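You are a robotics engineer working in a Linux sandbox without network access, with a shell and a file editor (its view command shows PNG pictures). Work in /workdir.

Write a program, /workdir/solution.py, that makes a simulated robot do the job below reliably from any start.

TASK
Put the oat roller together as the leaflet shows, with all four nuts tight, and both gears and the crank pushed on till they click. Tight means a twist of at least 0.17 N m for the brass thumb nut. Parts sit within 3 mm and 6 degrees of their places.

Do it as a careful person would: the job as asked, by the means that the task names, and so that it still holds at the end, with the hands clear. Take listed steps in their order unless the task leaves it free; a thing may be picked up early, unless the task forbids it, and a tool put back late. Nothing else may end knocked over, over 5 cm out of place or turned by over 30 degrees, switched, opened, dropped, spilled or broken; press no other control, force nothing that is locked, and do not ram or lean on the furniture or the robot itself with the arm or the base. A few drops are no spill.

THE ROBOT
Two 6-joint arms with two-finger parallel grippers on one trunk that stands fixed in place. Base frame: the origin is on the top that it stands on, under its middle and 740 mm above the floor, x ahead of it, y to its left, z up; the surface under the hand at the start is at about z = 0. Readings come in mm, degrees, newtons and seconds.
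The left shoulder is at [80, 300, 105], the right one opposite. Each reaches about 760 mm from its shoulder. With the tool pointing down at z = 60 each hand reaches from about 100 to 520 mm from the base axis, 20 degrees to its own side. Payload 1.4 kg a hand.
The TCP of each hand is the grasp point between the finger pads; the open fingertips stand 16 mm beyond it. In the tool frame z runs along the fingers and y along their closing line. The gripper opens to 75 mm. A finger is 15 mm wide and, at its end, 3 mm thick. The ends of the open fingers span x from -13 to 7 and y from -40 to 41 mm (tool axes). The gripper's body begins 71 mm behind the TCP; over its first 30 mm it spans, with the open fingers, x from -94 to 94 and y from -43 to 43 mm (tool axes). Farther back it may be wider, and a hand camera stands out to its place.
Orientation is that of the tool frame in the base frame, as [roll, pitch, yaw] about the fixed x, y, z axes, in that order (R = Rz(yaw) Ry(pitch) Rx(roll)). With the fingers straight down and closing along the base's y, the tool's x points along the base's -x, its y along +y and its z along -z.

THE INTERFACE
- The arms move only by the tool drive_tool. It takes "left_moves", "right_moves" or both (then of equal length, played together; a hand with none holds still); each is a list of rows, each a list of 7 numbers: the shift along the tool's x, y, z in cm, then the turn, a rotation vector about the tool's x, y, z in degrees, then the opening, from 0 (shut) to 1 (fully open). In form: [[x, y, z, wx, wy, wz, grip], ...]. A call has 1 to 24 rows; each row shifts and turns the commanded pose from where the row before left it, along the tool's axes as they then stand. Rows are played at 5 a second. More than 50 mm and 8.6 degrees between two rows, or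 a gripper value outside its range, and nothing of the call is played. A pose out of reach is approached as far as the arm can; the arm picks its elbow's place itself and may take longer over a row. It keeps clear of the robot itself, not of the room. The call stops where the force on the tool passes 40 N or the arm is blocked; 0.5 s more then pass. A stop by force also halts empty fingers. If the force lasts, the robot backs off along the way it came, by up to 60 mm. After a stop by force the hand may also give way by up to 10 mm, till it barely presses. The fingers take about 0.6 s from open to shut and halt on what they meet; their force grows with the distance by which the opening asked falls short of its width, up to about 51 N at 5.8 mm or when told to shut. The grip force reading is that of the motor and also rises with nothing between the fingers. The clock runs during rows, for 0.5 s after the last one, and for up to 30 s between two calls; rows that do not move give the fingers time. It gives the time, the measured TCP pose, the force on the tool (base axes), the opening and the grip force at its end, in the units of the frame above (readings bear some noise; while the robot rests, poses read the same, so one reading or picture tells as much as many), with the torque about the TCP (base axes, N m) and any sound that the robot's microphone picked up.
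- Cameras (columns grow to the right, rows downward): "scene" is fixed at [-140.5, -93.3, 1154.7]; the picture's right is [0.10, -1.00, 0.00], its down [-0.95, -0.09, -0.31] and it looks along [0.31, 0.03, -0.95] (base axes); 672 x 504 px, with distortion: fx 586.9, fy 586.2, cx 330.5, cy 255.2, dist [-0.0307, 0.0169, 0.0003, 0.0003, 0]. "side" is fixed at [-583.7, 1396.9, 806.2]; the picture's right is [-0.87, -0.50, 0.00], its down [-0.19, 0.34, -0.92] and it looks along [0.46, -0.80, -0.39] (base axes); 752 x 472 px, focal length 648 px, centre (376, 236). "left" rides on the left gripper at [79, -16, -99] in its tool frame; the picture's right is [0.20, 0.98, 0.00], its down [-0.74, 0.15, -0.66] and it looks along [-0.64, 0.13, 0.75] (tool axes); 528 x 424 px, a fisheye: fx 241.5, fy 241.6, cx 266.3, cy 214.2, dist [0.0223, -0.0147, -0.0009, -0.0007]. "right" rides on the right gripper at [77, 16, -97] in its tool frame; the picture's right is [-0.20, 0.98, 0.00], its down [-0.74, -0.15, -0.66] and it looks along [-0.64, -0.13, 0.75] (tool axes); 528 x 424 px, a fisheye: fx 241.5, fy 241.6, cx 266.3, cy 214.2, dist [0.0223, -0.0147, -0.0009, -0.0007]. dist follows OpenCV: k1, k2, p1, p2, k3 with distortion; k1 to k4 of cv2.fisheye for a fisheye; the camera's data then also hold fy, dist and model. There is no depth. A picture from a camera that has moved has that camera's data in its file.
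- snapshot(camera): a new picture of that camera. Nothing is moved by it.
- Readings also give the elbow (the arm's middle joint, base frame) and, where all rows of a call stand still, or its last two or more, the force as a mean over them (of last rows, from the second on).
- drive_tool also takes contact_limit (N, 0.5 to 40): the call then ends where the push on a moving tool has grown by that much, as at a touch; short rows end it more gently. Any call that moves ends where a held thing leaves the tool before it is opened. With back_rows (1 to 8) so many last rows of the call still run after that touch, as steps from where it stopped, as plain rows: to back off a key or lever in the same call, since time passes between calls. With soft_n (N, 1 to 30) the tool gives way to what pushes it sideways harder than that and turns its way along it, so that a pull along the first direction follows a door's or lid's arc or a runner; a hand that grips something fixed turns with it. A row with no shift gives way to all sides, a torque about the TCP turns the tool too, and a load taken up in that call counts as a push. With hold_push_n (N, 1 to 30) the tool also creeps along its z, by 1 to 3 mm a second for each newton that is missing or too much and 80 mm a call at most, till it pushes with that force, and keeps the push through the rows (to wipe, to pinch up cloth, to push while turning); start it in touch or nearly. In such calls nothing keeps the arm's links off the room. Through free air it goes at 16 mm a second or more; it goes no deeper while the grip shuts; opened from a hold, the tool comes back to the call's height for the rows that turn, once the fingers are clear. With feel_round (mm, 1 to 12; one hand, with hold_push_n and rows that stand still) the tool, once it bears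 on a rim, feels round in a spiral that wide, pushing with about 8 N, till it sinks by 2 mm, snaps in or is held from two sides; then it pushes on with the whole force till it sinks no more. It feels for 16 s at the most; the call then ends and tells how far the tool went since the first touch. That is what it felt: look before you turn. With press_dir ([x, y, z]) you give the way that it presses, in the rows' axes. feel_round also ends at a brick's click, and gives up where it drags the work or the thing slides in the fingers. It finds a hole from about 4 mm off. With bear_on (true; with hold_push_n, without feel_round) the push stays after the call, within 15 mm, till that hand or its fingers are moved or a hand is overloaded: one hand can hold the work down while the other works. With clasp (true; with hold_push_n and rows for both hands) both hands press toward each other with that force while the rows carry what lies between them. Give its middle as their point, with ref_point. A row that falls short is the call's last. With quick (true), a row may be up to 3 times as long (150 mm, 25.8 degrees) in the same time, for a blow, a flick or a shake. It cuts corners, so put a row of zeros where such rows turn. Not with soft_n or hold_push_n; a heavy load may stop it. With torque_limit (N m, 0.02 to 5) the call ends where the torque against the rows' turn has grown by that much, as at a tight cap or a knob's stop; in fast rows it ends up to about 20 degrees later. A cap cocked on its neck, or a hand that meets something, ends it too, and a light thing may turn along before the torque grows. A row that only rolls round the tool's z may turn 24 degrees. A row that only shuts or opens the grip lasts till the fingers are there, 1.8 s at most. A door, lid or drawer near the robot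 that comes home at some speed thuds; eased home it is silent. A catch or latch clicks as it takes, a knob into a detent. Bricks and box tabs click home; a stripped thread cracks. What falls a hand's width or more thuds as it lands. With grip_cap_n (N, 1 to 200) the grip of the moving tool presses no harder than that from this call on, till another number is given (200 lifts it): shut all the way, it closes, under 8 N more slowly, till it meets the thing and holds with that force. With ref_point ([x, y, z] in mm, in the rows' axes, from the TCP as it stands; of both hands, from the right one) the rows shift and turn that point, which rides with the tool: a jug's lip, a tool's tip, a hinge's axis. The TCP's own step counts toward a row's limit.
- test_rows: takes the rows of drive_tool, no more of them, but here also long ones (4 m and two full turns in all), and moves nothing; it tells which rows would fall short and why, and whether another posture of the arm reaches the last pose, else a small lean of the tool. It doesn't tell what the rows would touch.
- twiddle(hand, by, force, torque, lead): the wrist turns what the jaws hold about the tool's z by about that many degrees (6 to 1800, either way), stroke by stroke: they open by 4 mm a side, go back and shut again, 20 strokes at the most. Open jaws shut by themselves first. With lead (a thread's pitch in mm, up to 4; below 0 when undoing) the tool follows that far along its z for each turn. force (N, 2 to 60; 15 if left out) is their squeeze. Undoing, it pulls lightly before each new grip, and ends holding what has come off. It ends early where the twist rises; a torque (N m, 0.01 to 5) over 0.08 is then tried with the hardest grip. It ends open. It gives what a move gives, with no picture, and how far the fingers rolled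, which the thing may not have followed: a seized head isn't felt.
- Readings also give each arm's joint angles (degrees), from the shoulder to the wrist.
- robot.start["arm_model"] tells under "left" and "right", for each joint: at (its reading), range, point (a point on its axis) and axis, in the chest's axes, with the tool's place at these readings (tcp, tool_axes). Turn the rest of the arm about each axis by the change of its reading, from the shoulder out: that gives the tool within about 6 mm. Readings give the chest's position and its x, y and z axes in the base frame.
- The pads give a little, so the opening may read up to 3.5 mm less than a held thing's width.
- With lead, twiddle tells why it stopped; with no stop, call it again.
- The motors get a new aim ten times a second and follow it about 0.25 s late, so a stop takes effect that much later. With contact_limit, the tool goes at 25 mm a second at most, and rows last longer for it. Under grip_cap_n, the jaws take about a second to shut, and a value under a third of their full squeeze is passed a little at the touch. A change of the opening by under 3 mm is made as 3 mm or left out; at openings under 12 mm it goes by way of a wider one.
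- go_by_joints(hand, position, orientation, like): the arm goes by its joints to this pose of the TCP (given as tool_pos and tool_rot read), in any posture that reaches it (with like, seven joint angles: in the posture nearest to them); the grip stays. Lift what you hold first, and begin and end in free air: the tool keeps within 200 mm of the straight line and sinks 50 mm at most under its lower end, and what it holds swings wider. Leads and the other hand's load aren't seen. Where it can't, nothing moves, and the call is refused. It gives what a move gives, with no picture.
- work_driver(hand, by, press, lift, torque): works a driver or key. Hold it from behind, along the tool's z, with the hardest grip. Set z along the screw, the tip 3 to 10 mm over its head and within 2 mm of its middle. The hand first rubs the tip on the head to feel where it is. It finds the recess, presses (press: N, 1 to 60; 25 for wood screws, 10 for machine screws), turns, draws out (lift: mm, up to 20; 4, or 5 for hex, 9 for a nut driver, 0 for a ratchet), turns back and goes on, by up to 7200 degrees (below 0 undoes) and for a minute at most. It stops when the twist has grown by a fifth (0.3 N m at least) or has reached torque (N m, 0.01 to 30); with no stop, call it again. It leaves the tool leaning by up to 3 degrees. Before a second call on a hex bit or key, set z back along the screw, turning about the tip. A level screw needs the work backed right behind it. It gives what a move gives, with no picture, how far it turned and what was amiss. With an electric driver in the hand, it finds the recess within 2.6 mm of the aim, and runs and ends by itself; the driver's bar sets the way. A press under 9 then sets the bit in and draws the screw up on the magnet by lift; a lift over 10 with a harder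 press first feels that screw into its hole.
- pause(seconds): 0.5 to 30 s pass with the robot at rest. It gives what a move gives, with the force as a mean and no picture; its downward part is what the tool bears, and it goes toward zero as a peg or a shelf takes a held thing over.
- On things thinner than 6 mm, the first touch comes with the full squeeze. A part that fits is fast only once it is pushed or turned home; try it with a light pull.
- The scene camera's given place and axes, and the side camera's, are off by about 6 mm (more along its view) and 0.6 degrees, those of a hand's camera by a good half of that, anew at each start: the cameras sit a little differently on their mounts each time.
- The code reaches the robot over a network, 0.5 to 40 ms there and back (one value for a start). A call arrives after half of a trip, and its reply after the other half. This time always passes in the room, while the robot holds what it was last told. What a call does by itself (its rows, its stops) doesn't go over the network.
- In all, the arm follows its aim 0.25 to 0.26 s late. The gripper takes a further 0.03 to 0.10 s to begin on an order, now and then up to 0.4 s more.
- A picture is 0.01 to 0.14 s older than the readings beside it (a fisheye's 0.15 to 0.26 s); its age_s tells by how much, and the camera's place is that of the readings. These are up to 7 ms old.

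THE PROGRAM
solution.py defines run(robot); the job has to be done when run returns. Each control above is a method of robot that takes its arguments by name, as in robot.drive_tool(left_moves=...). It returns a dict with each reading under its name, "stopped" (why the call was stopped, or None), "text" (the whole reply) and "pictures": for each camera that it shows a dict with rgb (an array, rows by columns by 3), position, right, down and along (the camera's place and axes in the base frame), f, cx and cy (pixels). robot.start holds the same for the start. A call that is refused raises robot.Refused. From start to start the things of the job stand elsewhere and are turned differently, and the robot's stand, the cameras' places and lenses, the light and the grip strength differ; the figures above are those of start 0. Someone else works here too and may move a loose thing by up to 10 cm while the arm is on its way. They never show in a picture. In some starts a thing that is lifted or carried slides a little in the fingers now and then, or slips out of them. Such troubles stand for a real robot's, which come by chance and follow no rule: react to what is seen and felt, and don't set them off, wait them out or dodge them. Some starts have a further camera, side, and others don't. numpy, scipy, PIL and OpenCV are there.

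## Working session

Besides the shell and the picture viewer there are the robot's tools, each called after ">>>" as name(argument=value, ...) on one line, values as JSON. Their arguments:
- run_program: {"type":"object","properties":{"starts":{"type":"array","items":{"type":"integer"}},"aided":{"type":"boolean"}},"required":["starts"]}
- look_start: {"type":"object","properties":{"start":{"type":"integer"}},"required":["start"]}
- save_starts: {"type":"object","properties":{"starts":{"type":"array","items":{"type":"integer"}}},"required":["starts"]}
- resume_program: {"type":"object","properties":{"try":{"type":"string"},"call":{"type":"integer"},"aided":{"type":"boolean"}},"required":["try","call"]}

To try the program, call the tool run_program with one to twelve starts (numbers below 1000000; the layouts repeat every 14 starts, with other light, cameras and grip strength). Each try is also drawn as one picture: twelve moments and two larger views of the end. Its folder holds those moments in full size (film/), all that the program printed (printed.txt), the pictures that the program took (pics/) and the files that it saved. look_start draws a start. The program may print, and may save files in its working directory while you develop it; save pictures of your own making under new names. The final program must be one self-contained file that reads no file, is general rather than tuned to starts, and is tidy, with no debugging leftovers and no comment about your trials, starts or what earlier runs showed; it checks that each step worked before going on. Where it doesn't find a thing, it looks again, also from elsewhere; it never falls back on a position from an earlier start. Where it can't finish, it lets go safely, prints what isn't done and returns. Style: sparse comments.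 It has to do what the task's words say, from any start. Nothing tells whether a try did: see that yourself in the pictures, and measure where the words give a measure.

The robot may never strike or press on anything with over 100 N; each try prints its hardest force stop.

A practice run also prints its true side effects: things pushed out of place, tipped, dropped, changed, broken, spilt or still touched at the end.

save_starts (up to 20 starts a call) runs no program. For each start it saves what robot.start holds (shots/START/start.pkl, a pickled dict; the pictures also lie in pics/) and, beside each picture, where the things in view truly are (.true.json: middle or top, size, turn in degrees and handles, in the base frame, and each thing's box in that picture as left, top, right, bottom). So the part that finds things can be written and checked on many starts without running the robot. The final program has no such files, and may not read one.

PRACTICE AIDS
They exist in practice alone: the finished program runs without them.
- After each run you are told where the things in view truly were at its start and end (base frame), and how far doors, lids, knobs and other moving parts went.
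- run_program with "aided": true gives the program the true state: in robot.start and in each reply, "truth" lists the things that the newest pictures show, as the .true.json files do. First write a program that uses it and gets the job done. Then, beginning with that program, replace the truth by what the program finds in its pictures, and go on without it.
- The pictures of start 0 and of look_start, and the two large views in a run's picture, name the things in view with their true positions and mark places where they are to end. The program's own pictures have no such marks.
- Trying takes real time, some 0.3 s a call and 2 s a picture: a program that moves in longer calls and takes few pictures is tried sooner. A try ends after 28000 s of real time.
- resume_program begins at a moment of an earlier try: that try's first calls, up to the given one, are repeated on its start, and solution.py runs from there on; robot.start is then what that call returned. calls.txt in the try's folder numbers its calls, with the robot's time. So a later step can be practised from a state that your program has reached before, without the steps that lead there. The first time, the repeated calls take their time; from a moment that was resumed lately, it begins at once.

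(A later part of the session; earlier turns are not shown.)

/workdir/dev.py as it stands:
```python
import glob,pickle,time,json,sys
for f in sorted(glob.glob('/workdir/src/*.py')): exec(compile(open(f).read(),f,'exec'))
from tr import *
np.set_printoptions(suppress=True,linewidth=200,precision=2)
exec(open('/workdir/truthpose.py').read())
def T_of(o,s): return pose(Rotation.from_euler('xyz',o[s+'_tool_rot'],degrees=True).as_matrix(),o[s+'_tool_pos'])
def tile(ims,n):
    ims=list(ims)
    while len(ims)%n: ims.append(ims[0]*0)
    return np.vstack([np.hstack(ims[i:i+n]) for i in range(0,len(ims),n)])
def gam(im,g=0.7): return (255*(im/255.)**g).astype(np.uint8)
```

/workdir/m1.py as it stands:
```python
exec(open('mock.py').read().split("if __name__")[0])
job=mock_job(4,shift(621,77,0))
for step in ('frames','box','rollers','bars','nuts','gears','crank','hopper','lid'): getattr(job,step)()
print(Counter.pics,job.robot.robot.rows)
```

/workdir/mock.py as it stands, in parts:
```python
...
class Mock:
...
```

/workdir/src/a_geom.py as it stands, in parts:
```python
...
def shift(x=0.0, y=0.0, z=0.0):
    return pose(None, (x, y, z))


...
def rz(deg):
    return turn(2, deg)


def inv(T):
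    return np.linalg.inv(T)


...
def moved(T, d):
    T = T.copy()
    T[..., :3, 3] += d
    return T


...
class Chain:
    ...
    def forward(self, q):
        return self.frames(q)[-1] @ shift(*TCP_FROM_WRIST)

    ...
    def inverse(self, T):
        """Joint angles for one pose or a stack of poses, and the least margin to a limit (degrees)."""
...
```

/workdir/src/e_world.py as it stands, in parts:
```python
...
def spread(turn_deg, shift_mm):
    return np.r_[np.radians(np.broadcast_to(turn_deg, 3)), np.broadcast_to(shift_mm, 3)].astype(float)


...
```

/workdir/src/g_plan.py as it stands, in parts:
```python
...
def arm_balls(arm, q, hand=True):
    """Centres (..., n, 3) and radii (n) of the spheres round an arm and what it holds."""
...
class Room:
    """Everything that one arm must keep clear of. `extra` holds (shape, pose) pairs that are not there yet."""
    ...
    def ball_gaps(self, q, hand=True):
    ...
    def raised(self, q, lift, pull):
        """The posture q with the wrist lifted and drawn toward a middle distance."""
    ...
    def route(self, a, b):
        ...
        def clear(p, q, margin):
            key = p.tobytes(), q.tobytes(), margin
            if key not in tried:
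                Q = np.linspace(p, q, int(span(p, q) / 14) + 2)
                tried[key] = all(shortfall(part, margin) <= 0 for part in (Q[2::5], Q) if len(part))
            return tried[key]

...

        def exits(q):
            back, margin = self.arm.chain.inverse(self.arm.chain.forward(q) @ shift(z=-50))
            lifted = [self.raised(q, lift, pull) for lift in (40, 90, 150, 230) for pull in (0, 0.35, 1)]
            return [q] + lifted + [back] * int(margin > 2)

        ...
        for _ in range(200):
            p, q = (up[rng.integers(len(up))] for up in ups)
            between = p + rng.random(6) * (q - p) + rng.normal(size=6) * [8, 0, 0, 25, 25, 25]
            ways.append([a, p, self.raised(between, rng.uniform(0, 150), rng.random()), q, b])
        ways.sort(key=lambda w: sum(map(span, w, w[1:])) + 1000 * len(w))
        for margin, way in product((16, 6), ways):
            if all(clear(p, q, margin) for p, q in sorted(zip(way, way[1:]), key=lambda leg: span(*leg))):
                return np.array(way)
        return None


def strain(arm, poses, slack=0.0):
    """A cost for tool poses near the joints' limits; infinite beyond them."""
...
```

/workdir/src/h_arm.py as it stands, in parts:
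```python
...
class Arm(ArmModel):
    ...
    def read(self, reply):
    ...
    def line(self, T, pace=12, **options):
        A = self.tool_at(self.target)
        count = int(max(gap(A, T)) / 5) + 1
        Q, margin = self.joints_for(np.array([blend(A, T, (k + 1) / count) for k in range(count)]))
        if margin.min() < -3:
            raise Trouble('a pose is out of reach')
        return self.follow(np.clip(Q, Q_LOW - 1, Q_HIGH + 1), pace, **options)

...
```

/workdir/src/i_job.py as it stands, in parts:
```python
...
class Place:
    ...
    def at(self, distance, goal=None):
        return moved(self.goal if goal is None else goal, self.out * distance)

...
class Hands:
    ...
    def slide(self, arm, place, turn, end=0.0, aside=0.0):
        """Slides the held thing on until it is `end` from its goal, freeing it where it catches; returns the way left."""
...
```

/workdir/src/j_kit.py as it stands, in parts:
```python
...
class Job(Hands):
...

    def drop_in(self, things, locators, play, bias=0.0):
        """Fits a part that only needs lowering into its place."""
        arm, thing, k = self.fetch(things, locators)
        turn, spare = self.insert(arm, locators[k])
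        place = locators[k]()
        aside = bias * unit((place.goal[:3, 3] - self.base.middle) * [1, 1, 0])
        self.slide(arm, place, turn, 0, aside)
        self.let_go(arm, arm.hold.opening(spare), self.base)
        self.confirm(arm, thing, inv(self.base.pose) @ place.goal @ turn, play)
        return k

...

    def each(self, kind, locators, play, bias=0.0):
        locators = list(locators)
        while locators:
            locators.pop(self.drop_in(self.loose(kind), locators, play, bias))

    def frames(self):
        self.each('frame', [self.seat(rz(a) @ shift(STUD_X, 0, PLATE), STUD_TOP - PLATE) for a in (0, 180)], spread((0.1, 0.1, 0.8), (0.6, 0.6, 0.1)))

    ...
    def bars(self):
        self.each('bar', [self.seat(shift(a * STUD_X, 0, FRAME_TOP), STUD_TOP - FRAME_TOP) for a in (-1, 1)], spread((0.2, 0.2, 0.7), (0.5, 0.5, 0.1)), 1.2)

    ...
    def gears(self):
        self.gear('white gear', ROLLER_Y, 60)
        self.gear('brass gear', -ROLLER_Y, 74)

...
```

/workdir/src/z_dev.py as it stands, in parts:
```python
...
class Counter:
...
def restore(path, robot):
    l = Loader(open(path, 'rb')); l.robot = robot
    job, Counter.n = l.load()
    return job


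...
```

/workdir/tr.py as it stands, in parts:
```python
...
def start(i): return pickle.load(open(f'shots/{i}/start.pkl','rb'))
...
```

```bash
cd /workdir; for s in 4 18; do echo == $s; grep -v -E "  look|settle" runs/018_start$s/log.txt | cut -c1-260 | tail -70; done
```

```text
== 4
153 386 PICK bar right [337.  18.  -0.] tool z [-0.25  0.4  -0.88] x [ 0.47 -0.75 -0.47] centre [ 0.  0. 18.] cost 0.4591735537190082 (np.float64(1.244357839352468), np.int64(1), 6)
164 405 closed 4.4 for 4.8 rel [ 0.   0.1  0.1  0.4 -0.8 -0.8]
166 408 in hand [ 0.1 -0.6 -0.4 -0.3  0.2  0.6] 0.9145834458684433 F [ 0.17  0.52 -2.13] [0.04 0.   0.02]
166 408 CARRY bar 0.8482453928035589 tool z [ 0.34  0.33 -0.88]
168 414 in hand [-0.4  0.5  0.3 -0.6  0.1  0.4] 0.9564631253639577 F [0.08 1.03 0.87] [-0.01 -0.02  0.01]
176 427 bite (0, 0) left 17.1 of 22.0 F [-0.86 -0.08  0.17] [0.02 0.02 0.01] off [ 0.1 -0.1 -0.   0.6  0.8 17.1]
177 430    ! ["stopped in row 6 (right hand): the force on the tool changed by as much as was asked; the commanded pose now lies on the row's line, as far along as the tool got"]
177 430 slide 0 F [-1.  -1.8 -0.4] [-0.05  0.01  0.05] off [-0.5  0.6  0.1 -0.2 -1.7  3.9] stopped in row 6 (right hand): the force on the tool changed by as much as was asked; the commanded pose now lies on the row's line, as far along as the tool got
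179 436    ! ["stopped in row 3 (right hand): the force on the tool changed by as much as was asked; the commanded pose now lies on the row's line, as far along as the tool got"]
179 436 slide 1 F [-0.4  1.6  2. ] [-0.07 -0.02  0.  ] off [-0.1  0.1  0.1 -0.4  0.6  4.2] stopped in row 3 (right hand): the force on the tool changed by as much as was asked; the commanded pose now lies on the row's line, as far along as the tool got
181 441    ! ["stopped in row 3 (right hand): the force on the tool changed by as much as was asked; the commanded pose now lies on the row's line, as far along as the tool got"]
181 441 slide 2 F [1.4 0.2 0.4] [0.02 0.06 0.08] off [ 0.2  0.2  0.3 -0.  -1.4  4. ] stopped in row 3 (right hand): the force on the tool changed by as much as was asked; the commanded pose now lies on the row's line, as far along as the tool got
183 447    ! ["stopped in row 4 (right hand): the force on the tool changed by as much as was asked; the commanded pose now lies on the row's line, as far along as the tool got"]
183 447 slide 3 F [-1.6 -0.2 -0.8] [ 0.04 -0.06  0.02] off [-0.1  0.8 -0.1 -0.3 -0.1  4.1] stopped in row 4 (right hand): the force on the tool changed by as much as was asked; the commanded pose now lies on the row's line, as far along as the tool got
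185 452    ! ["stopped in row 3 (right hand): the force on the tool changed by as much as was asked; the commanded pose now lies on the row's line, as far along as the tool got"]
185 452 slide 4 F [-0.4 -0.6 -0.6] [-0.01 -0.02  0.04] off [-0.1  0.2 -0.1 -0.1 -0.6  3.7] stopped in row 3 (right hand): the force on the tool changed by as much as was asked; the commanded pose now lies on the row's line, as far along as the tool got
187 460    ! ["stopped in row 4 (right hand): the force on the tool changed by as much as was asked; the commanded pose now lies on the row's line, as far along as the tool got"]
187 460 slide 5 F [-0.5 -0.8  1.5] [-0.06  0.04 -0.01] off [-0.1  0.7 -0.1 -0.2 -0.6  3.9] stopped in row 4 (right hand): the force on the tool changed by as much as was asked; the commanded pose now lies on the row's line, as far along as the tool got
190 465 SEATED bar 0.9272112929910047 [-0.1  0.2  0.5  0.4 -0.5  0.1]
190 465 CHECKPOINT bars call 190
191 465 TRUTH base [ 277. -183.] 179 bar[-40.   -0.7 113. ]-1 bar[ 40.   -0.3 113. ]179 flu[ 14.3 -16.8  96. ]89 bla[ 6.7 16.1 96. ]89
191 466 PICK hopper right [ 517. -214.    0.] tool z [ 0.35  0.54 -0.77] x [-0.42 -0.64 -0.64] centre [ 0.  44.5 71.5] cost 0.5289256198347108 (np.float64(0.8327531153298525), np.int64(0), 6)
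198 476 closed 2.9 for 3 rel [ 0.1  0.  -0.1 -0.1  0.   0. ]
200 479 in hand [ 2.  -0.4 -2.4 -0.3  0.5 -0.1] 0.8596970193343698 F [ 0.02 -0.31 -2.88] [0.04 0.06 0.  ]
200 479 CARRY hopper 0.5429297259048518 tool z [ 0.65 -0.05 -0.76]
202 490 in hand [ 2.1 -0.6 -2.6 -0.3  0.6 -0.1] 0.8905365928300287 F [0.18 1.49 0.33] [0.04 0.05 0.03]
208 501 bite (0, 0) left 6.1 of 11 F [0.1  0.74 0.34] [ 0.02 -0.02  0.  ] off [-0.2  0.   0.1 -0.1 -1.4  6.1]
209 506    ! ["stopped in row 4 (right hand): the force on the tool changed by as much as was asked; the commanded pose now lies on the row's line, as far along as the tool got"]
209 506 slide 0 F [0.1 0.2 0.9] [0.02 0.06 0.  ] off [ 0.1 -0.2  0.3  0.3 -0.6  0.3] stopped in row 4 (right hand): the force on the tool changed by as much as was asked; the commanded pose now lies on the row's line, as far along as the tool got
212 511 SEATED hopper 0.8952647622577673 [-0.   0.2  0.6 -0.2 -0.6  0.3]
212 511 CHECKPOINT hopper call 212
213 512 TRUTH base [ 277. -183.] 179 bar[-40.   -0.7 113. ]-1 bar[ 39.   -0.3 113. ]179 flu[ 14.3 -16.8  96. ]89 bla[ 6.7 16.1 96. ]89 hop[  0.   0. 150.]0
213 513 PICK lid right [ 502. -443.   -0.] tool z [ 0.17 -0.47 -0.87] x [-0.3   0.81 -0.5 ] centre [ 0.  0. 24.] cost 0.29752066115702475 (np.float64(1.052045743788738), np.int64(1), 6)
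219 524 closed 24.7 for 25 rel [ 0.2 -0.1 -0.   0.3  0.4  0.3]
221 527 in hand [ 0.4 -0.1  0.   2.1  0.1 -0.8] 0.6855552397283976 F [-1.06 -0.02 -1.86] [ 0.02 -0.03 -0.01]
221 527 CARRY lid 0.7207677936269663 tool z [ 0.36  0.35 -0.87]
223 536 in hand [-0.  -0.6  0.1  2.2  0.1  0. ] 0.7206229993496748 F [0.34 1.13 0.95] [-0.02 -0.01 -0.04]
228 548 bite (0, 0) left 1.7 of 6 F [ 0.77 -0.11  4.69] [-0.13  0.1   0.  ] off [-0.1  0.2 -0.2  0.1 -0.   1.7]
229 553 slide 0 F [-1.19 -0.78  7.92] [-0.21  0.07 -0.04] off [-0.3  0.7 -0.2 -0.1 -1.1  1.1] None
232 558 SEATED lid 0.7466757002308122 [ 0.1  0.2 -0.3 -1.  -0.6  0.4]
232 558 CHECKPOINT lid call 232
233 559 TRUTH base [ 277. -183.] 179 bar[-40.   -0.7 113. ]-1 bar[ 39.   -0.3 113. ]179 flu[ 14.3 -16.8  96. ]89 bla[ 6.7 16.1 96. ]89 hop[  0.   0. 150.]0 lid[ -1.  -0. 199.]179
233 561 PICK white gear right [ 367. -297.   -0.] tool z [-0.08  0.49 -0.87] x [-0.14  0.86  0.5 ] centre [0. 0. 9.] cost 0.5975206611570247 (np.float64(1.1631228352565852), np.int64(16), 6)
239 575 closed 34.3 for 35 rel [-0.   0.1  0.1 -0.4 -0.4  0.6]
241 578 in hand [-0.1  0.6 -0.2  0.9 -0.   0.6] 0.479170904219931 F [ 0.48 -0.13 -1.47] [ 0.05 -0.02 -0.01]
241 578 CARRY white gear 5.6934733973573906 tool z [ 0.86 -0.01 -0.51]
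241 582 TROUBLE no clear way for the right arm
241 582 Traceback (most recent call last):
  File "solution.py", line 1944, in run
    dev_step(job,step); show_truth(job,'bar','white gear','brass gear','crank','hopper','lid',*ROLLERS)
    ~~~~~~~~^^^^^^^^^^
  File "solution.py", line 1913, in dev_step
    getattr(job, step)(); break
    ~~~~~~~~~~~~~~~~~~^^
  File "solution.py", line 1787, in gears
    self.gear('white gear', ROLLER_Y, 60)
    ~~~~~~~~~^^^^^^^^^^^^^^^^^^^^^^^^^^^^
  File "solution.py", line 1772, in gear
    turn, spare = self.insert(arm, locate)
                  ~~~~~~~~~~~^^^^^^^^^^^^^
  File "solution.py", line 1469, in insert
    turn, spare = self.carry(arm, locate())
                  ~~~~~~~~~~^^^^^^^^^^^^^^^
  File "solution.py", line 1454, in carry
    arm.travel(arm.joints_for(place.at(place.entry + 16) @ turn @ grip.tool)[0])
    ~~~~~~~~~~^^^^^^^^^^^^^^^^^^^^^^^^^^^^^^^^^^^^^^^^^^^^^^^^^^^^^^^^^^^^^^^^^^
  File "solution.py", line 1275, in travel
    raise Trouble('no clear way for the %s arm' % self.side)
<run_path>.Trouble: no clear way for the right arm

== 18
0 1 things 18
4 10 PICK frame left [ 106. -101.    0.] tool z [ 0.13 -0.81 -0.57] x [-0.09  0.57 -0.82] centre [ 0.  0. 71.] cost 1.0 (np.float64(0.8259936340765512), np.int64(0), 6)
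12 23 closed 15.8 for 15.8 rel [ 0.   0.1 -0.1  0.6  0.3  0. ]
14 27 in hand [0.2 0.2 0.7 0.7 0.1 0.2] 0.8007571818217527 F [ 0.35 -0.35 -5.49] [-0.02  0.   -0.04]
14 27 CARRY frame 0.34337034790957577 tool z [-0.02 -0.82 -0.58]
16 34 in hand [0.2 0.2 0.7 0.6 0.1 0.4] 0.916440861864918 F [-3.13  3.45 -5.94] [0.04 0.   0.02]
25 49 bite (0, 0) left 97.8 of 104.0 F [-0.34  0.65 -0.84] [ 0.04  0.03 -0.01] off [ 0.4  0.1  0.1  0.3  0.6 97.8]
26 50    ! ["stopped in row 2 (left hand): the force on the tool changed by as much as was asked; the commanded pose now lies on the row's line, as far along as the tool got"]
26 50 slide 0 F [ 3.3 -4.1 -0.7] [-0.06  0.01  0.03] off [ 1.   0.3  0.2 -0.5  2.6 93.5] stopped in row 2 (left hand): the force on the tool changed by as much as was asked; the commanded pose now lies on the row's line, as far along as the tool got
28 58    ! ["stopped in row 14 (left hand): the force on the tool changed by as much as was asked; the commanded pose now lies on the row's line, as far along as the tool got"]
28 58 slide 1 F [-0.2 -0.9 -5.2] [-0.13 -0.02  0.01] off [ 0.7 -0.   0.2  0.7  3.9 37.8] stopped in row 14 (left hand): the force on the tool changed by as much as was asked; the commanded pose now lies on the row's line, as far along as the tool got
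30 65 slide 2 F [ 0.22 -1.44 -0.17] [0.12 0.   0.01] off [ 0.  -0.4  0.2  1.2  3.1 -0.6] None
33 72 SEATED frame 0.6892901965458528 [ 0.  -0.1  0.4 -0.3  0.7  0. ]
33 73 relay frame [8, 15] 504
33 73 PICK frame left [469. 262.   0.] tool z [ 0.04 -0.5  -0.87] x [ 0.07 -0.86  0.5 ] centre [ 0.  0. 71.] cost 0.29752066115702475 (np.float64(1.6702960197986703), np.int64(0), 6)
45 90 closed 15.8 for 15.8 rel [-0.   0.2  0.1 -0.6 -0.6 -0.1]
47 94 in hand [-0.1  0.3  0.2  0.8  0.1  0.6] 0.8120919353383846 F [ 0.06  0.21 -4.7 ] [0.03 0.   0.05]
47 94 CARRY frame 0.4939846963698629 tool z [ 0.42  0.29 -0.86]
50 112 in hand [-0.   0.5  0.3  0.8  0.1  0.8] 0.7981571415848039 F [-0.27 -0.26 -2.41] [-0.01  0.07  0.05]
54 120 PICK frame right [425. 114.   0.] tool z [ 0.53  0.36 -0.77] x [-0.63 -0.43 -0.64] centre [  0. -26.  66.] cost 1.3955922865013775 (np.float64(0.4896898529418383), np.int64(0), 6)
64 136 closed 15.9 for 15.8 rel [-0.2 -0.2  0.   0.6 -0.1  0.3]
66 141 in hand [-0.1  0.1 -0.2 -1.2  0.  -0.5] 0.8785050003636489 F [-2.96 -3.62 -4.82] [ 0.05 -0.09 -0.03]
66 141 CARRY frame 0.9565928630711072 tool z [ 0.01  0.64 -0.77]
68 155 in hand [-0.2  0.2 -0.2 -1.5 -0.  -0.2] 0.8352173717519199 F [ 1.38  0.1  -1.57] [0.07 0.03 0.01]
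77 178 bite (0, 0) left 100.1 of 104.0 F [-0.8   0.46 -0.47] [0.12 0.   0.02] off [ -0.1  -0.1  -0.1   0.8  -0.8 100.1]
78 190    ! ["stopped in row 23 (right hand): the force on the tool changed by as much as was asked; the commanded pose now lies on the row's line, as far along as the tool got"]
78 190 slide 0 F [-1.3 -0.5 -1.9] [ 0.15  0.   -0.04] off [ 0.   0.1 -0.2 -0.6  0.9  0.9] stopped in row 23 (right hand): the force on the tool changed by as much as was asked; the commanded pose now lies on the row's line, as far along as the tool got
81 196 SEATED frame 0.7585562120319848 [-0.   0.1  0.1  0.5  0.6  0.1]
81 196 CHECKPOINT frames call 81
82 197 TRUTH base [ 277. -183.] 179
82 198 PICK fluted roller right [ 232. -381.   26.] tool z [ 0.  0. -1.] x [-0. -1. -0.] centre [8. 0. 0.] cost 0.26666666666666666 (np.float64(0.7656000969289878), np.int64(0), 6)
90 213 closed 30.1 for 31 rel [-0.  -0.  -0.3  0.5  0.3  0.1]
92 216 in hand [-0.   0.  -0.1  1.2  0.1  0.5] 0.8129973762717725 F [-0.75  0.16 -5.54] [-0.06 -0.03  0.  ]
92 216 CARRY fluted roller 0.6477678011978546 tool z [ 0.    0.34 -0.94]
94 229 in hand [-0.   0.2  0.3  0.9  0.1  1. ] 0.8762827849800081 F [ 0.2  -0.28 -2.72] [-0.02  0.06 -0.01]
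101 246 bite (0, 0) left 19.1 of 21 F [ 0.86 -0.94  8.16] [-0.09 -0.23 -0.05] off [-0.4  0.   0.3  0.2 -8.  17.4]
108 264 bite (0, 0) left 19.1 of 21 F [2.22 0.07 9.76] [-0.06 -0.23 -0.04] off [-0.6  0.3 -0.1 -0.7 -7.7 17.5]
118 287 bite (1, 0) left 18.8 of 21 F [-2.11 -1.4   7.72] [-0.03 -0.32 -0.06] off [-0.5 -0.1  0.5  0.  -7.5 17.2]
128 309 bite (-0.5, 0.9) left 19.1 of 21 F [ 2.76 -0.34  9.33] [-0.1  -0.27 -0.08] off [-0.8  0.3  0.5 -0.8 -7.5 17.6]
134 323 bite (-0.5, -0.9) left 18.5 of 21 F [ 3.34 -0.8  11.97] [-0.13 -0.3  -0.04] off [ 0.1 -0.   0.1 -0.5 -8.2 16.7]
142 340 bite (0.9, 1.6) left 18.8 of 21 F [ 1.86 -0.08  5.79] [-0.06 -0.13 -0.04] off [-1.   0.2  0.3 -0.3 -7.8 17.2]
152 361 bite (-1.8, 0) left 18.7 of 21 F [-1.61 -1.65  8.81] [-0.05 -0.29 -0.02] off [-0.7  0.1 -0.  -1.9 -7.7 17.1]
157 374 bite (0.9, -1.6) left 18.2 of 21 F [-1.12 -0.97  9.19] [-0.06 -0.33 -0.09] off [-0.4  0.3  0.   0.9 -8.  16.4]
158 376 TROUBLE the fluted roller does not go in
158 376 Traceback (most recent call last):
  File "solution.py", line 1944, in run
    dev_step(job,step); show_truth(job,'bar','white gear','brass gear','crank','hopper','lid',*ROLLERS)
    ~~~~~~~~^^^^^^^^^^
  File "solution.py", line 1913, in dev_step
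    getattr(job, step)(); break
    ~~~~~~~~~~~~~~~~~~^^
  File "solution.py", line 1664, in rollers
    self.each(kind, [self.seat(shift(0, y, SHAFT_Z), 21)], spread((50, 0.2, 0.5), (0.7, 0.5, 0.2)))
    ~~~~~~~~~^^^^^^^^^^^^^^^^^^^^^^^^^^^^^^^^^^^^^^^^^^^^^^^^^^^^^^^^^^^^^^^^^^^^^^^^^^^^^^^^^^^^^^
  File "solution.py", line 1654, in each
    locators.pop(self.drop_in(self.loose(kind), locators, play, bias))
                 ~~~~~~~~~~~~^^^^^^^^^^^^^^^^^^^^^^^^^^^^^^^^^^^^^^^^
  File "solution.py", line 1637, in drop_in
    turn, spare = self.insert(arm, locators[k])
                  ~~~~~~~~~~~^^^^^^^^^^^^^^^^^^
  File "solution.py", line 1492, in insert
    raise Trouble('the %s does not go in' % thing.kind)
<run_path>.Trouble: the fluted roller does not go in
```

```bash
cd /workdir; grep -v -E "settle" runs/018_start18/log.txt | sed -n '/PICK fluted/,/^128/p' | cut -c1-200; ls runs/018_start18/ov | sort -n | tr '\n' ' '; echo; grep -v -E "  look|settle|   !" runs/018_start4/log.txt | cut -c1-180 | head -62
```

```text
82 198 PICK fluted roller right [ 232. -381.   26.] tool z [ 0.  0. -1.] x [-0. -1. -0.] centre [8. 0. 0.] cost 0.26666666666666666 (np.float64(0.7656000969289878), np.int64(0), 6)
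84 204   look right pic84 [1.2 0.4] bas37 fra62 flu77 bla71 hop75 lid80 whi93 cra38 F76
86 207   look right pic86 [0.4 0.2] bas23 flu74 bla68 hop71 lid81 whi91 cra36 F80
90 213 closed 30.1 for 31 rel [-0.  -0.  -0.3  0.5  0.3  0.1]
92 216   look right pic92 [0.4 0.2] bas24 flu77 bla72 hop71 lid81 whi95 cra28
92 216 in hand [-0.   0.  -0.1  1.2  0.1  0.5] 0.8129973762717725 F [-0.75  0.16 -5.54] [-0.06 -0.03  0.  ]
92 216 CARRY fluted roller 0.6477678011978546 tool z [ 0.    0.34 -0.94]
94 229   look right pic94 [0.4 0.2] bas80 fra92 bar90 fra72 bar91 flu85 bla63 hop77 lid91 box39 whi89 nut86 nut94 cra55
94 229 in hand [-0.   0.2  0.3  0.9  0.1  1. ] 0.8762827849800081 F [ 0.2  -0.28 -2.72] [-0.02  0.06 -0.01]
96 234   look right pic96 [0.2 0. ] bas81 fra85 bar89 fra67 bar91 flu81 bla64 hop52 lid90 box48 whi90 nut78 nut86 cra56
101 246 bite (0, 0) left 19.1 of 21 F [ 0.86 -0.94  8.16] [-0.09 -0.23 -0.05] off [-0.4  0.   0.3  0.2 -8.  17.4]
104 253   look right pic104 [0.1 0. ] bas82 fra93 bar88 fra71 bar92 flu70 bla64 hop74 lid89 box42 whi87 nut86 nut86 cra54
108 264 bite (0, 0) left 19.1 of 21 F [2.22 0.07 9.76] [-0.06 -0.23 -0.04] off [-0.6  0.3 -0.1 -0.7 -7.7 17.5]
111 269   look right pic111 [0.3 0.2] bas81 fra88 bar88 fra72 bar90 flu64 bla68 hop54 lid90 box33 whi93 nut74 nut86 cra59
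118 287 bite (1, 0) left 18.8 of 21 F [-2.11 -1.4   7.72] [-0.03 -0.32 -0.06] off [-0.5 -0.1  0.5  0.  -7.5 17.2]
121 293   look right pic121 [0.1 0.1] bas82 fra93 bar88 fra67 bar90 flu69 bla62 hop72 lid87 box34 whi91 nut92 nut88 nut84 cra58
128 309 bite (-0.5, 0.9) left 19.1 of 21 F [ 2.76 -0.34  9.33] [-0.1  -0.27 -0.08] off [-0.8  0.3  0.5 -0.8 -7.5 17.6]
1.jpg 2.jpg 3.jpg 4.jpg 7.jpg 9.jpg 14.jpg 16.jpg 18.jpg 33.jpg 36.jpg 38.jpg 47.jpg 50.jpg 54.jpg 58.jpg 60.jpg 66.jpg 68.jpg 70.jpg 81.jpg 84.jpg 86.jpg 92.jpg 94.jpg 96.jpg 104.jpg 111.jpg 121.jpg 131.jpg 137.jpg 145.jpg 155.jpg 
0 1 things 18
4 10 PICK frame left [ 106. -101.    0.] tool z [ 0.13 -0.81 -0.57] x [-0.09  0.57 -0.82] centre [ 0.  0. 71.] cost 1.0 (np.float64(0.8270544881710425), np.int64(0), 6)
13 24 closed 15.9 for 15.8 rel [ 0.   0.1 -0.1 -0.4  0.5  0.1]
15 28 in hand [-0.2  0.   0.5 -1.1 -0.1  0.4] 0.8051415708321853 F [ 0.19 -0.3  -5.26] [0.02 0.02 0.01]
15 28 CARRY frame 0.3372978586199873 tool z [-0.01 -0.82 -0.57]
17 36 in hand [-0.3  0.   0.5 -1.1 -0.1  0.4] 0.8253434985271975 F [-3.7   3.7  -6.17] [0.02 0.01 0.03]
24 50 bite (0, 0) left 98.3 of 104.0 F [ 5.06 -5.33  3.36] [ 0.04  0.03 -0.01] off [ 0.1  0.1  0.1 -0.5  0.2 98.3]
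25 58 slide 0 F [ 1.67 -1.18 -0.88] [ 0.11  0.02 -0.05] off [-0.1 -0.1  0.  -0.6  0.4 -0.7] stopped in row 24 (left hand): the force on the tool changed by as much as was asked; th
28 64 SEATED frame 0.6810641131115794 [-0.  -0.1  0.6 -0.3  0.4  0.1]
28 65 relay frame [8, 15] 504
28 65 PICK frame left [469. 261.  -0.] tool z [ 0.04 -0.5  -0.87] x [ 0.07 -0.86  0.5 ] centre [ 0.  0. 71.] cost 0.29752066115702475 (np.float64(1.6714221960452829), np.int64(0), 
37 80 closed 15.9 for 15.8 rel [-0.  -0.1  0.1 -0.   0.1 -0.6]
39 84 in hand [-0.3  0.3 -0.3  0.5 -0.1 -0.9] 0.7593223651632477 F [ 0.1  -0.03 -4.72] [ 0.02  0.01 -0.01]
39 84 CARRY frame 0.4842660434866737 tool z [ 0.42  0.28 -0.86]
42 105 in hand [-0.3  0.5 -0.2  0.4 -0.1 -0.6] 0.7867203157900896 F [-0.21  0.08 -2.4 ] [-0.04 -0.02 -0.04]
46 113 PICK frame right [425. 113.   0.] tool z [ 0.53  0.36 -0.77] x [-0.63 -0.43 -0.64] centre [  0. -26.  66.] cost 1.3955922865013775 (np.float64(0.4869725070935961), np.int64(
56 128 closed 15.9 for 15.8 rel [ 0.1 -0.  -0.   0.8  0.1  0.3]
58 132 in hand [ 0.1  0.1 -0.3 -0.1  0.   0.6] 0.9036201396564745 F [-0.95 -0.7  -4.9 ] [ 0.04 -0.1   0.  ]
58 133 CARRY frame 0.9139597353747 tool z [ 0.01  0.64 -0.77]
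60 145 in hand [ 0.1 -0.  -0.2 -0.2 -0.   0.6] 0.8559913572271403 F [ 1.12  0.79 -1.38] [ 0.06  0.01 -0.01]
68 166 bite (0, 0) left 99.7 of 104.0 F [ 2.84 -0.08  3.5 ] [ 0.07 -0.03  0.  ] off [ 0.2 -0.2  0.1  0.6  1.  99.7]
69 176 slide 0 F [ 0.3 -0.6 -1.9] [ 0.12  0.05 -0.03] off [-0.1  0.3  0.1 -0.1  0.3  0.7] stopped in row 23 (right hand): the force on the tool changed by as much as was asked; the
72 181 SEATED frame 0.8665691797175323 [-0.   0.1  0.2  0.7 -0.1  0.1]
72 181 CHECKPOINT frames call 72
73 182 TRUTH base [ 277. -183.] 179
73 184 PICK fluted roller right [ 232. -381.   26.] tool z [ 0.  0. -1.] x [-0. -1. -0.] centre [8. 0. 0.] cost 0.26666666666666666 (np.float64(0.7719271217966399), np.int64(0), 6)
84 201 closed 30.2 for 31 rel [-0.  -0.3  0.3  0.5  0.5  0.1]
86 204 in hand [-0.  -0.1 -0.1 -0.1  0.1  0.5] 0.8480861778517991 F [-0.16 -0.57 -4.65] [ 0.01 -0.01  0.01]
86 204 CARRY fluted roller 0.6749432069748196 tool z [ 0.01  0.34 -0.94]
88 215 in hand [-0.  -0.5 -0.1 -0.2  0.1  1. ] 0.8715063299397405 F [ 0.47  0.03 -2.76] [0.01 0.02 0.  ]
97 232 bite (0, 0) left 15.7 of 21 F [-1.72 -0.58 -1.29] [0.02 0.02 0.  ] off [ 0.  -0.1  0.1  1.3 -5.2 14.8]
98 236 slide 0 F [ 0.2 -0.3 -2. ] [0.01 0.09 0.02] off [-0.2 -0.1  0.1  1.  -1.4  0.6] stopped in row 6 (right hand): the force on the tool changed by as much as was asked; the com
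101 240 SEATED fluted roller 0.8546763718920481 [-0.1  0.1  0.2  0.7 -0.4  0.1]
101 243 PICK black roller right [ 292. -381.   25.] tool z [-0.17  0.26 -0.95] x [-0.04 -0.97 -0.25] centre [0. 0. 0.] cost 0.07438016528925619 (np.float64(1.2236948006253048), np.
108 260 closed 30.4 for 31 rel [ 0.1  0.3 -0.  -0.1  0.   0.1]
110 264 in hand [-0.   0.2 -0.2 -0.5  0.1  0.4] 0.7489249345982552 F [-0.22  0.14 -4.94] [-0.02 -0.01  0.  ]
110 264 CARRY black roller 1.6856105015196956 tool z [ 0.27  0.83 -0.48]
112 274 in hand [-0.   0.1 -0.1 -0.7  0.1  0.7] 0.6909147749276618 F [ 0.6  -1.02 -3.03] [-0.04 -0.02 -0.01]
116 286 bite (0, 0) left 19.0 of 21 F [ 0.5  -6.51  7.  ] [-0.1  -0.11 -0.13] off [ -1.    0.1  -0.4  -0.5 -15.4  11.1]
121 297 bite (0, 0) left 15.8 of 21 F [ 0.82 -0.02  1.02] [-0.03  0.02  0.02] off [  0.3   0.1   0.1   0.2 -12.3   9.9]
122 301 slide 0 F [-1.25 -1.86  0.89] [-0.06 -0.09 -0.05] off [-0.   0.  -0.1  1.2 -0.5 -0.5] stopped in row 7 (right hand): the force on the tool changed by as much as was asked; 
125 310 SEATED black roller 0.6898419942196808 [-0.   0.  -0.3  1.  -0.3 -0.1]
125 310 CHECKPOINT rollers call 125
126 311 TRUTH base [ 277. -183.] 179 flu[ 13.3 -16.8  96. ]89 bla[ 7.7 16.1 96. ]89
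126 317 PICK bar right [287. 169.   0.] tool z [ 0.34  0.33 -0.88] x [-0.64 -0.61 -0.47] centre [ 0.  0. 18.] cost 0.4591735537190082 (np.float64(1.0854489926845292), np.int64(0), 
136 342 closed 4.4 for 4.8 rel [-0.  -0.3  0.   0.4 -0.2  0.7]
138 345 in hand [-0.2  0.3  0.4  0.3 -0.   0.2] 0.9183258476425322 F [-0.62 -0.92 -1.56] [ 0.03 -0.02  0.01]
138 345 CARRY bar 0.665984782284553 tool z [ 0.33  0.32 -0.89]
140 354 in hand [-0.5  0.8  0.6  0.3 -0.  -0.1] 0.9349558719588105 F [1.36 0.73 0.68] [-0.05  0.02 -0.03]
145 366 bite (0, 0) left 17.3 of 22.0 F [ 0.13 -0.29  0.24] [-0.04  0.    0.04] off [ 0.2 -0.2 -0.1  0.1  0.7 17.3]
146 369 slide 0 F [-0.1 -0.1  0. ] [-0.07  0.01  0.03] off [ 0.4 -0.4 -0.1  1.1  2.1  3.5] stopped in row 6 (right hand): the force on the tool changed by as much as was asked; the
148 374 slide 1 F [-2.2 -0.9 -0.3] [ 0.    0.04 -0.03] off [ 0.3  0.4 -0.1  1.6 -0.3  3.6] stopped in row 3 (right hand): the force on the tool changed by as much as was asked; the
150 381 slide 2 F [0.78 0.18 5.89] [0.09 0.04 0.01] off [ 0.1 -0.1  0.1  1.8  0.9 -0.3] None
153 385 SEATED bar 0.9405140337227369 [ 0.  -0.1  0.2  1.2  0.7  0.1]
153 386 PICK bar right [337.  18.  -0.] tool z [-0.25  0.4  -0.88] x [ 0.47 -0.75 -0.47] centre [ 0.  0. 18.] cost 0.4591735537190082 (np.float64(1.244357839352468), np.int64(1), 6
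164 405 closed 4.4 for 4.8 rel [ 0.   0.1  0.1  0.4 -0.8 -0.8]
166 408 in hand [ 0.1 -0.6 -0.4 -0.3  0.2  0.6] 0.9145834458684433 F [ 0.17  0.52 -2.13] [0.04 0.   0.02]
166 408 CARRY bar 0.8482453928035589 tool z [ 0.34  0.33 -0.88]
168 414 in hand [-0.4  0.5  0.3 -0.6  0.1  0.4] 0.9564631253639577 F [0.08 1.03 0.87] [-0.01 -0.02  0.01]
176 427 bite (0, 0) left 17.1 of 22.0 F [-0.86 -0.08  0.17] [0.02 0.02 0.01] off [ 0.1 -0.1 -0.   0.6  0.8 17.1]
177 430 slide 0 F [-1.  -1.8 -0.4] [-0.05  0.01  0.05] off [-0.5  0.6  0.1 -0.2 -1.7  3.9] stopped in row 6 (right hand): the force on the tool changed by as much as was asked; the
179 436 slide 1 F [-0.4  1.6  2. ] [-0.07 -0.02  0.  ] off [-0.1  0.1  0.1 -0.4  0.6  4.2] stopped in row 3 (right hand): the force on the tool changed by as much as was asked; the
```

View /workdir/runs/018_start18/ov/104.jpg

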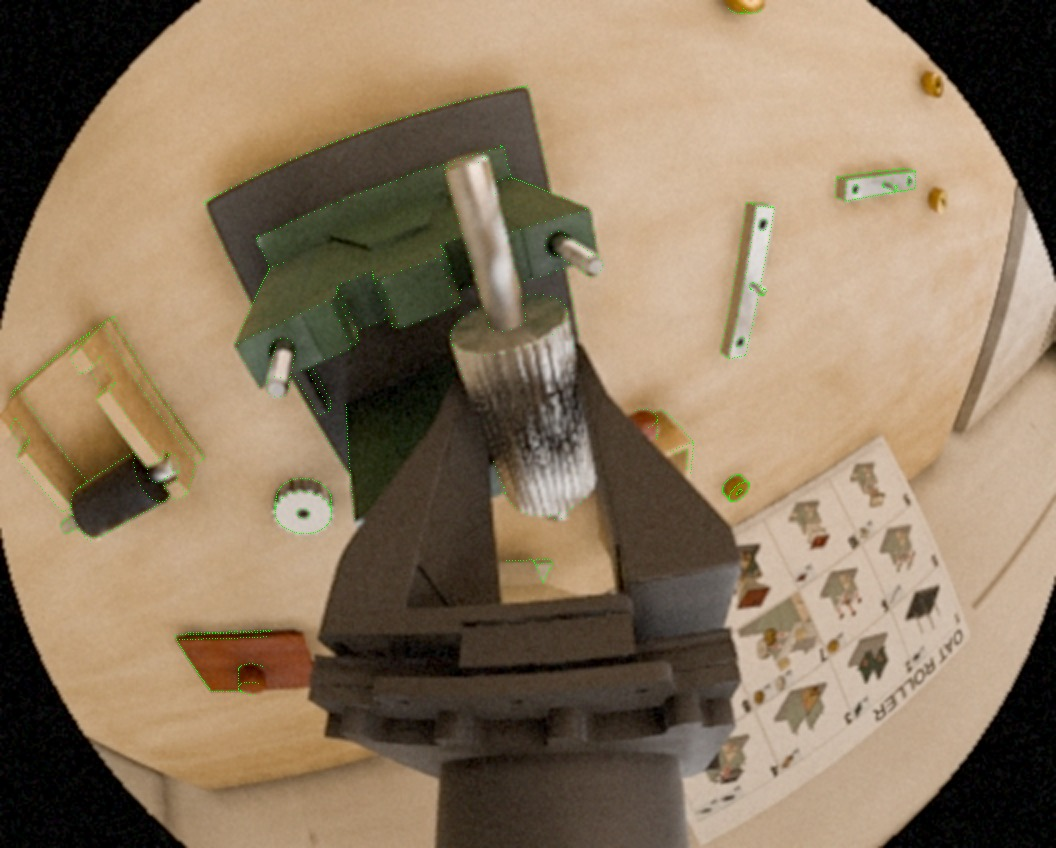

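```bash
cd /workdir
cat > m3.py <<'E'
exec(open('mock.py').read().split("if __name__")[0])
def mock_from(path):
    st=start(4); m=Mock(st); robot=Counter(m); job=restore(path,robot)
    for a in job.arms: m.T[a.side]=a.aim.copy(); m.g[a.side]=a.grip
    return job
if __name__=='__main__':
    job=mock_from('runs/018_start4/ck_lid.pkl')
    _r=Room.route
    def route(self,a,b):
        w=_r(self,a,b)
        if w is None:
            print('FAIL',a,b,self.ball_gaps(np.array([a,b])).min(1)); pickle.dump((a,b),open('/tmp/ab.pkl','wb'))
            g=self.ball_gaps(np.array([a,b])); print(np.round(g[1])); print(np.round(arm_balls(self.arm,b)[0][np.argsort(g[1])[:6]]))
            for lift,pull in product((40,90,150,230),(0,.35,1)):
                q=self.raised(b,lift,pull); Q=np.linspace(b,q,8); print(lift,pull,np.round(q),np.round(self.ball_gaps(Q).min(1)),self.ball_gaps(Q).argmin(1))
        return w
    Room.route=route
    job.gears()
E
python3 m3.py 2>&1 | tail -40
```

```text
 20. 20. 20. 20. 20. 20. 20. 20. 20. 20. 20. 20. 20. 20. 20. 20. 20. 20. 20. 20. 20. 20. 20. 20. 20. 20. 20. 20. 20. 20. 20. 20. 20. 20. 20. 20. 20. 20. 20. 20. 20. 20. 20. 20. 20. 20. 20. 20. 20.
 12. 15. 20. 20. 20. 20. 20. 20. 20. 20. 20. 20. 20. 20. 20. 16. 20. 20. 20. 20. 20. 20. 20. 20. 20. 20. 20. 20. 20. 20. 20. 20. 20. 20. 20. 20. 20. 20. 20. 20. 20. 20. 20. 10. 13. 20.  7.  9. 13.
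 20. 13. 20.]
[[ 193. -185.   89.]
 [ 193. -198.   97.]
 [ 193. -181.  101.]
 [  99. -239.  151.]
 [ 193. -191.  110.]
 [ 192. -211.  104.]]
40 0 [ 92. -37. 135.  84. 150.  98.] [ 7.  5.  4.  5.  7. 11. 15. 20.] [144 144 144 144 144 144 144 144]
40 0.35 [ 92. -27. 131.  80. 150.  98.] [ 7.  2. -0.  1.  4.  7. 10. 14.] [144 144 144 144 144 148 148 148]
40 1 [ 92.  -9. 118.  75. 150.  98.] [ 7. -1.  1.  4. 17. 20. 20. 20.] [144 144 148 148 148   0   0   0]
90 0 [ 92. -35. 123.  84. 150.  98.] [ 7.  1.  6. 16. 20. 20. 18. 17.] [144 144 144 148   0 142 145 145]
90 0.35 [ 92. -26. 119.  84. 150.  98.] [ 7.  1.  6. 14. 20. 20. 19. 18.] [144 144 144 148   0   0 145 145]
90 1 [ 92.  -9. 107.  84. 150.  98.] [ 7.  0.  7. 20. 20. 20. 20. 20.] [144 144 148   0   0   0   0   0]
150 0 [ 92. -30. 106.  84. 150.  98.] [ 7.  4. 18. 20. 18. 20. 20. 20.] [144 144 148 142 145   0   0   0]
150 0.35 [ 92. -22. 102.  84. 150.  98.] [ 7.  4. 18. 20. 19. 20. 20. 20.] [144 144 148   0 145   0   0   0]
150 1 [ 92.  -6.  91.  84. 150.  98.] [ 7.  6. 20. 20. 20. 20. 20. 20.] [144 148   0   0   0   0   0   0]
230 0 [ 92. -20.  79.  84. 150.  98.] [ 7. 11. 19. 20. 20. 20. 20. 20.] [144 148 145   0   0   0   0   0]
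230 0.35 [ 92. -12.  74.  84. 150.  98.] [ 7. 11. 19. 20. 20. 20. 20. 20.] [144 148 145   0   0   0   0   0]
230 1 [ 92.   4.  60.  84. 150.  98.] [ 7. 15. 20. 20. 20. 20. 20. 12.] [144 148   0   0   0   0   0  14]
Traceback (most recent call last):
  File "/workdir/m3.py", line 18, in <module>
    job.gears()
    ~~~~~~~~~^^
  File "/workdir/src/j_kit.py", line 245, in gears
    self.gear('white gear', ROLLER_Y, 60)
    ~~~~~~~~~^^^^^^^^^^^^^^^^^^^^^^^^^^^^
  File "/workdir/src/j_kit.py", line 230, in gear
    turn, spare = self.insert(arm, locate)
                  ~~~~~~~~~~~^^^^^^^^^^^^^
  File "/workdir/src/i_job.py", line 180, in insert
    turn, spare = self.carry(arm, locate())
                  ~~~~~~~~~~^^^^^^^^^^^^^^^
  File "/workdir/src/i_job.py", line 165, in carry
    arm.travel(arm.joints_for(place.at(place.entry + 16) @ turn @ grip.tool)[0])
    ~~~~~~~~~~^^^^^^^^^^^^^^^^^^^^^^^^^^^^^^^^^^^^^^^^^^^^^^^^^^^^^^^^^^^^^^^^^^
  File "/workdir/src/h_arm.py", line 111, in travel
    raise Trouble('no clear way for the %s arm' % self.side)
Trouble: no clear way for the right arm
```

```bash
cd /workdir; python3 - <<'E'
import re
s=open('src/g_plan.py').read()
old=s[s.index("        def exits(q):"):s.index("        return None\n\n\ndef strain")]
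new='''        def length(way):
            return sum(map(span, way, way[1:]))

        def exits(q, margin):
            T = self.arm.chain.forward(q)
            asides = [T @ shift(z=-50)] + [moved(T, rz(a)[:3, :3] @ (45, 0, 15)) for a in range(0, 360, 45)]
            steps = [[q, p] for p, room in zip(*self.arm.chain.inverse(np.array(asides))) if room > 2]
            found = []
            for way in [[q]] + steps:
                if len(found) < 10 and clear(q, way[-1], margin):
                    lifted = [self.raised(way[-1], lift, pull) for lift in (40, 90, 150, 230) for pull in (0, 0.35, 1)]
                    found += [way] + [way + [p] for p in lifted if clear(way[-1], p, margin)]
            return found

        tried, rng = {}, np.random.default_rng(0)
        for margin in (16, 6):
            if clear(a, b, margin):
                return np.array([a, b])
            ups = exits(a, margin), exits(b, margin)
            if not all(ups):
                continue
            ways = sorted((p + q[::-1] for p, q in product(*ups)), key=length)
            for way in ways[:60] + ways[60::3]:
                if all(clear(p, q, margin) for p, q in zip(way, way[1:])):
                    return np.array(way)
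            for _ in range(150):
                p, q = (up[rng.integers(len(up))] for up in ups)
                between = p[-1] + rng.random(6) * (q[-1] - p[-1]) + rng.normal(size=6) * [8, 0, 0, 25, 25, 25]
                between = self.raised(between, rng.uniform(0, 150), rng.random())
                if clear(p[-1], between, margin) and clear(q[-1], between, margin):
                    return np.array(p + [between] + q[::-1])
'''
s=s.replace(old,new).replace("key = p.tobytes(), q.tobytes(), margin","key = frozenset((p.tobytes(), q.tobytes())), margin")
open('src/g_plan.py','w').write(s)

s=open('src/j_kit.py').read()
s=s.replace('''    def drop_in(self, things, locators, play, bias=0.0):''','''    def drop_in(self, things, locators, play, bias=0.0, end=0.0):''')
s=s.replace('''        self.slide(arm, place, turn, 0, aside)
''','''        if thing.kind == 'frame':
            self.slide(arm, place, turn, 4)
            arm.line(moved(place.at(2), aside) @ turn @ inv(thing.rel), 3, trust=0)
        self.slide(arm, place, turn, end, aside)
''')
s=s.replace('''    def each(self, kind, locators, play, bias=0.0):''','''    def each(self, kind, locators, play, bias=0.0, end=0.0):''').replace("locators, play, bias))","locators, play, bias, end))")
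s=s.replace("spread((0.1, 0.1, 0.8), (0.6, 0.6, 0.1)))","spread((0.1, 0.1, 0.8), (0.8, 0.6, 0.1)), 2.0)")
s=s.replace("(0.5, 0.5, 0.1)), 1.2)","(0.5, 0.5, 0.1)), 0.7, 5.5)")
open('src/j_kit.py','w').write(s)
E
python3 m3.py 2>&1 | tail; time python3 m1.py | tail -32 | cut -c1-150
```

```text
232 1.4 PICK white gear right [ 367. -297.   -0.] tool z [-0.08  0.49 -0.87] x [-0.14  0.86  0.5 ] centre [0. 0. 9.] cost 0.5975206611570247 (np.float64(1.1631228352565852), np.int64(16), 6)
237 2.3 CARRY white gear 5.762310472541531 tool z [ 0.87 -0.01 -0.5 ]
251 6.7 relay brass gear [8, 4] 213
251 7.0 PICK brass gear right [ 249. -663.   -0.] tool z [ 0.1  -0.24 -0.97] x [-0.38  0.89 -0.26] centre [0. 0. 9.] cost 0.37438016528925616 (np.float64(0.6123208736902828), np.int64(2), 6)
257 8.4 CARRY brass gear 0.5833805817855997 tool z [ 0.1   0.24 -0.97]
262 10.8 PICK brass gear left [120. -60.  -0.] tool z [-0.46 -0.2  -0.87] x [-0.8  -0.34  0.5 ] centre [0. 0. 9.] cost 0.5975206611570247 (np.float64(0.9437340608650666), np.int64(23), 6)
268 11.4 CARRY brass gear 3.772500022015443 tool z [ 0.86 -0.45 -0.25]
113 29.3 arc right 19 [-0.  0. -1.]
134 33.8 PICK nut left [309. 274.   0.] tool z [ 0.31  0.39 -0.87] x [-0.53 -0.68 -0.5 ] centre [ 0.  0. 11.] cost 0.5975206611570247 (np.float64(0.59
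140 34.0 CARRY nut 0.5075883719087833 tool z [-0.01 -0.5  -0.87]
147 34.5 arc right 19 [-0.  0. -1.]
169 36.9 PICK nut left [539.  17.   0.] tool z [ 0.57 -0.3  -0.77] x [-0.68  0.36 -0.64] centre [ 0.  0. 11.] cost 0.8289256198347108 (np.float64(0.60
175 37.1 CARRY nut 0.425281646773058 tool z [-0.01 -0.64 -0.77]
182 37.6 arc right 19 [-0.  0. -1.]
204 38.2 PICK nut right [200. 251.   0.] tool z [ 0.1   0.49 -0.87] x [-0.18 -0.85 -0.5 ] centre [ 0.  0. 11.] cost 0.5975206611570247 (np.float64(0.6
209 38.6 CARRY nut 0.7157194908171121 tool z [ 0.44  0.24 -0.87]
216 39.0 arc right 19 [-0.  0. -1.]
237 41.6 relay white gear [8, 3] 236
237 41.7 PICK white gear right [ 366. -297.    0.] tool z [ 0.26  0.04 -0.97] x [-0.95 -0.15 -0.26] centre [0. 0. 9.] cost 0.37438016528925616 (np.flo
242 42.7 CARRY white gear 0.5848207342341585 tool z [ 0.09  0.24 -0.97]
247 44.3 PICK white gear left [150.  30.   0.] tool z [-0.39 -0.31 -0.87] x [-0.67 -0.55  0.5 ] centre [0. 0. 9.] cost 0.5975206611570247 (np.float64(
253 44.5 CARRY white gear 4.170364913507257 tool z [ 0.86 -0.5  -0.13]
267 47.6 relay brass gear [8, 4] 243
267 47.7 PICK brass gear right [ 251. -665.    0.] tool z [ 0.1  -0.24 -0.97] x [-0.38  0.89 -0.26] centre [0. 0. 9.] cost 0.37438016528925616 (np.flo
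274 48.4 CARRY brass gear 0.5842224332845845 tool z [ 0.1   0.24 -0.97]
279 50.1 PICK brass gear left [150.  30.   0.] tool z [-0.39 -0.31 -0.87] x [-0.68 -0.53  0.5 ] centre [0. 0. 9.] cost 0.5975206611570247 (np.float64(
285 50.2 CARRY brass gear 3.5720278777555556 tool z [ 0.86 -0.45 -0.25]
298 52.3 relay crank [8, 16] 2358
298 52.4 PICK crank right [ 153. -543.   11.] tool z [ 0.25 -0.07 -0.97] x [-0.93  0.27 -0.26] centre [ 14.  -0. -24.] cost 0.5543801652892562 (np.flo
304 52.7 CARRY crank 2.839897893333905 tool z [ 0.24  0.11 -0.97]
309 54.5 PICK crank right [142.  47.  11.] tool z [-0.11  0.24 -0.97] x [ 0.39 -0.88 -0.26] centre [ 40.  -0. -55.] cost 1.0743801652892562 (np.float6
314 54.9 CARRY crank 2.873322945391616 tool z [ 0.26 -0.01 -0.97]
321 55.4 crank 0.9 [-0. -0.  0. -0. -0.  0.]
321 55.7 POKE crank left [ 0.91 -0.19 -0.37]
331 56.8 PICK hopper right [ 517. -212.    0.] tool z [ 0.35  0.54 -0.77] x [-0.42 -0.64 -0.64] centre [ 0.  44.5 71.5] cost 0.5289256198347108 (np.fl
338 58.9 CARRY hopper 0.5131577558569798 tool z [ 0.64 -0.01 -0.77]
345 60.3 PICK lid right [ 503. -440.    0.] tool z [ 0.17 -0.47 -0.87] x [-0.3   0.81 -0.5 ] centre [ 0.  0. 24.] cost 0.29752066115702475 (np.float64
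350 61.0 CARRY lid 0.7336406247239233 tool z [ 0.36  0.35 -0.87]
126 3403
real	1m1.995s
user	1m20.033s
sys	0m0.105s
```

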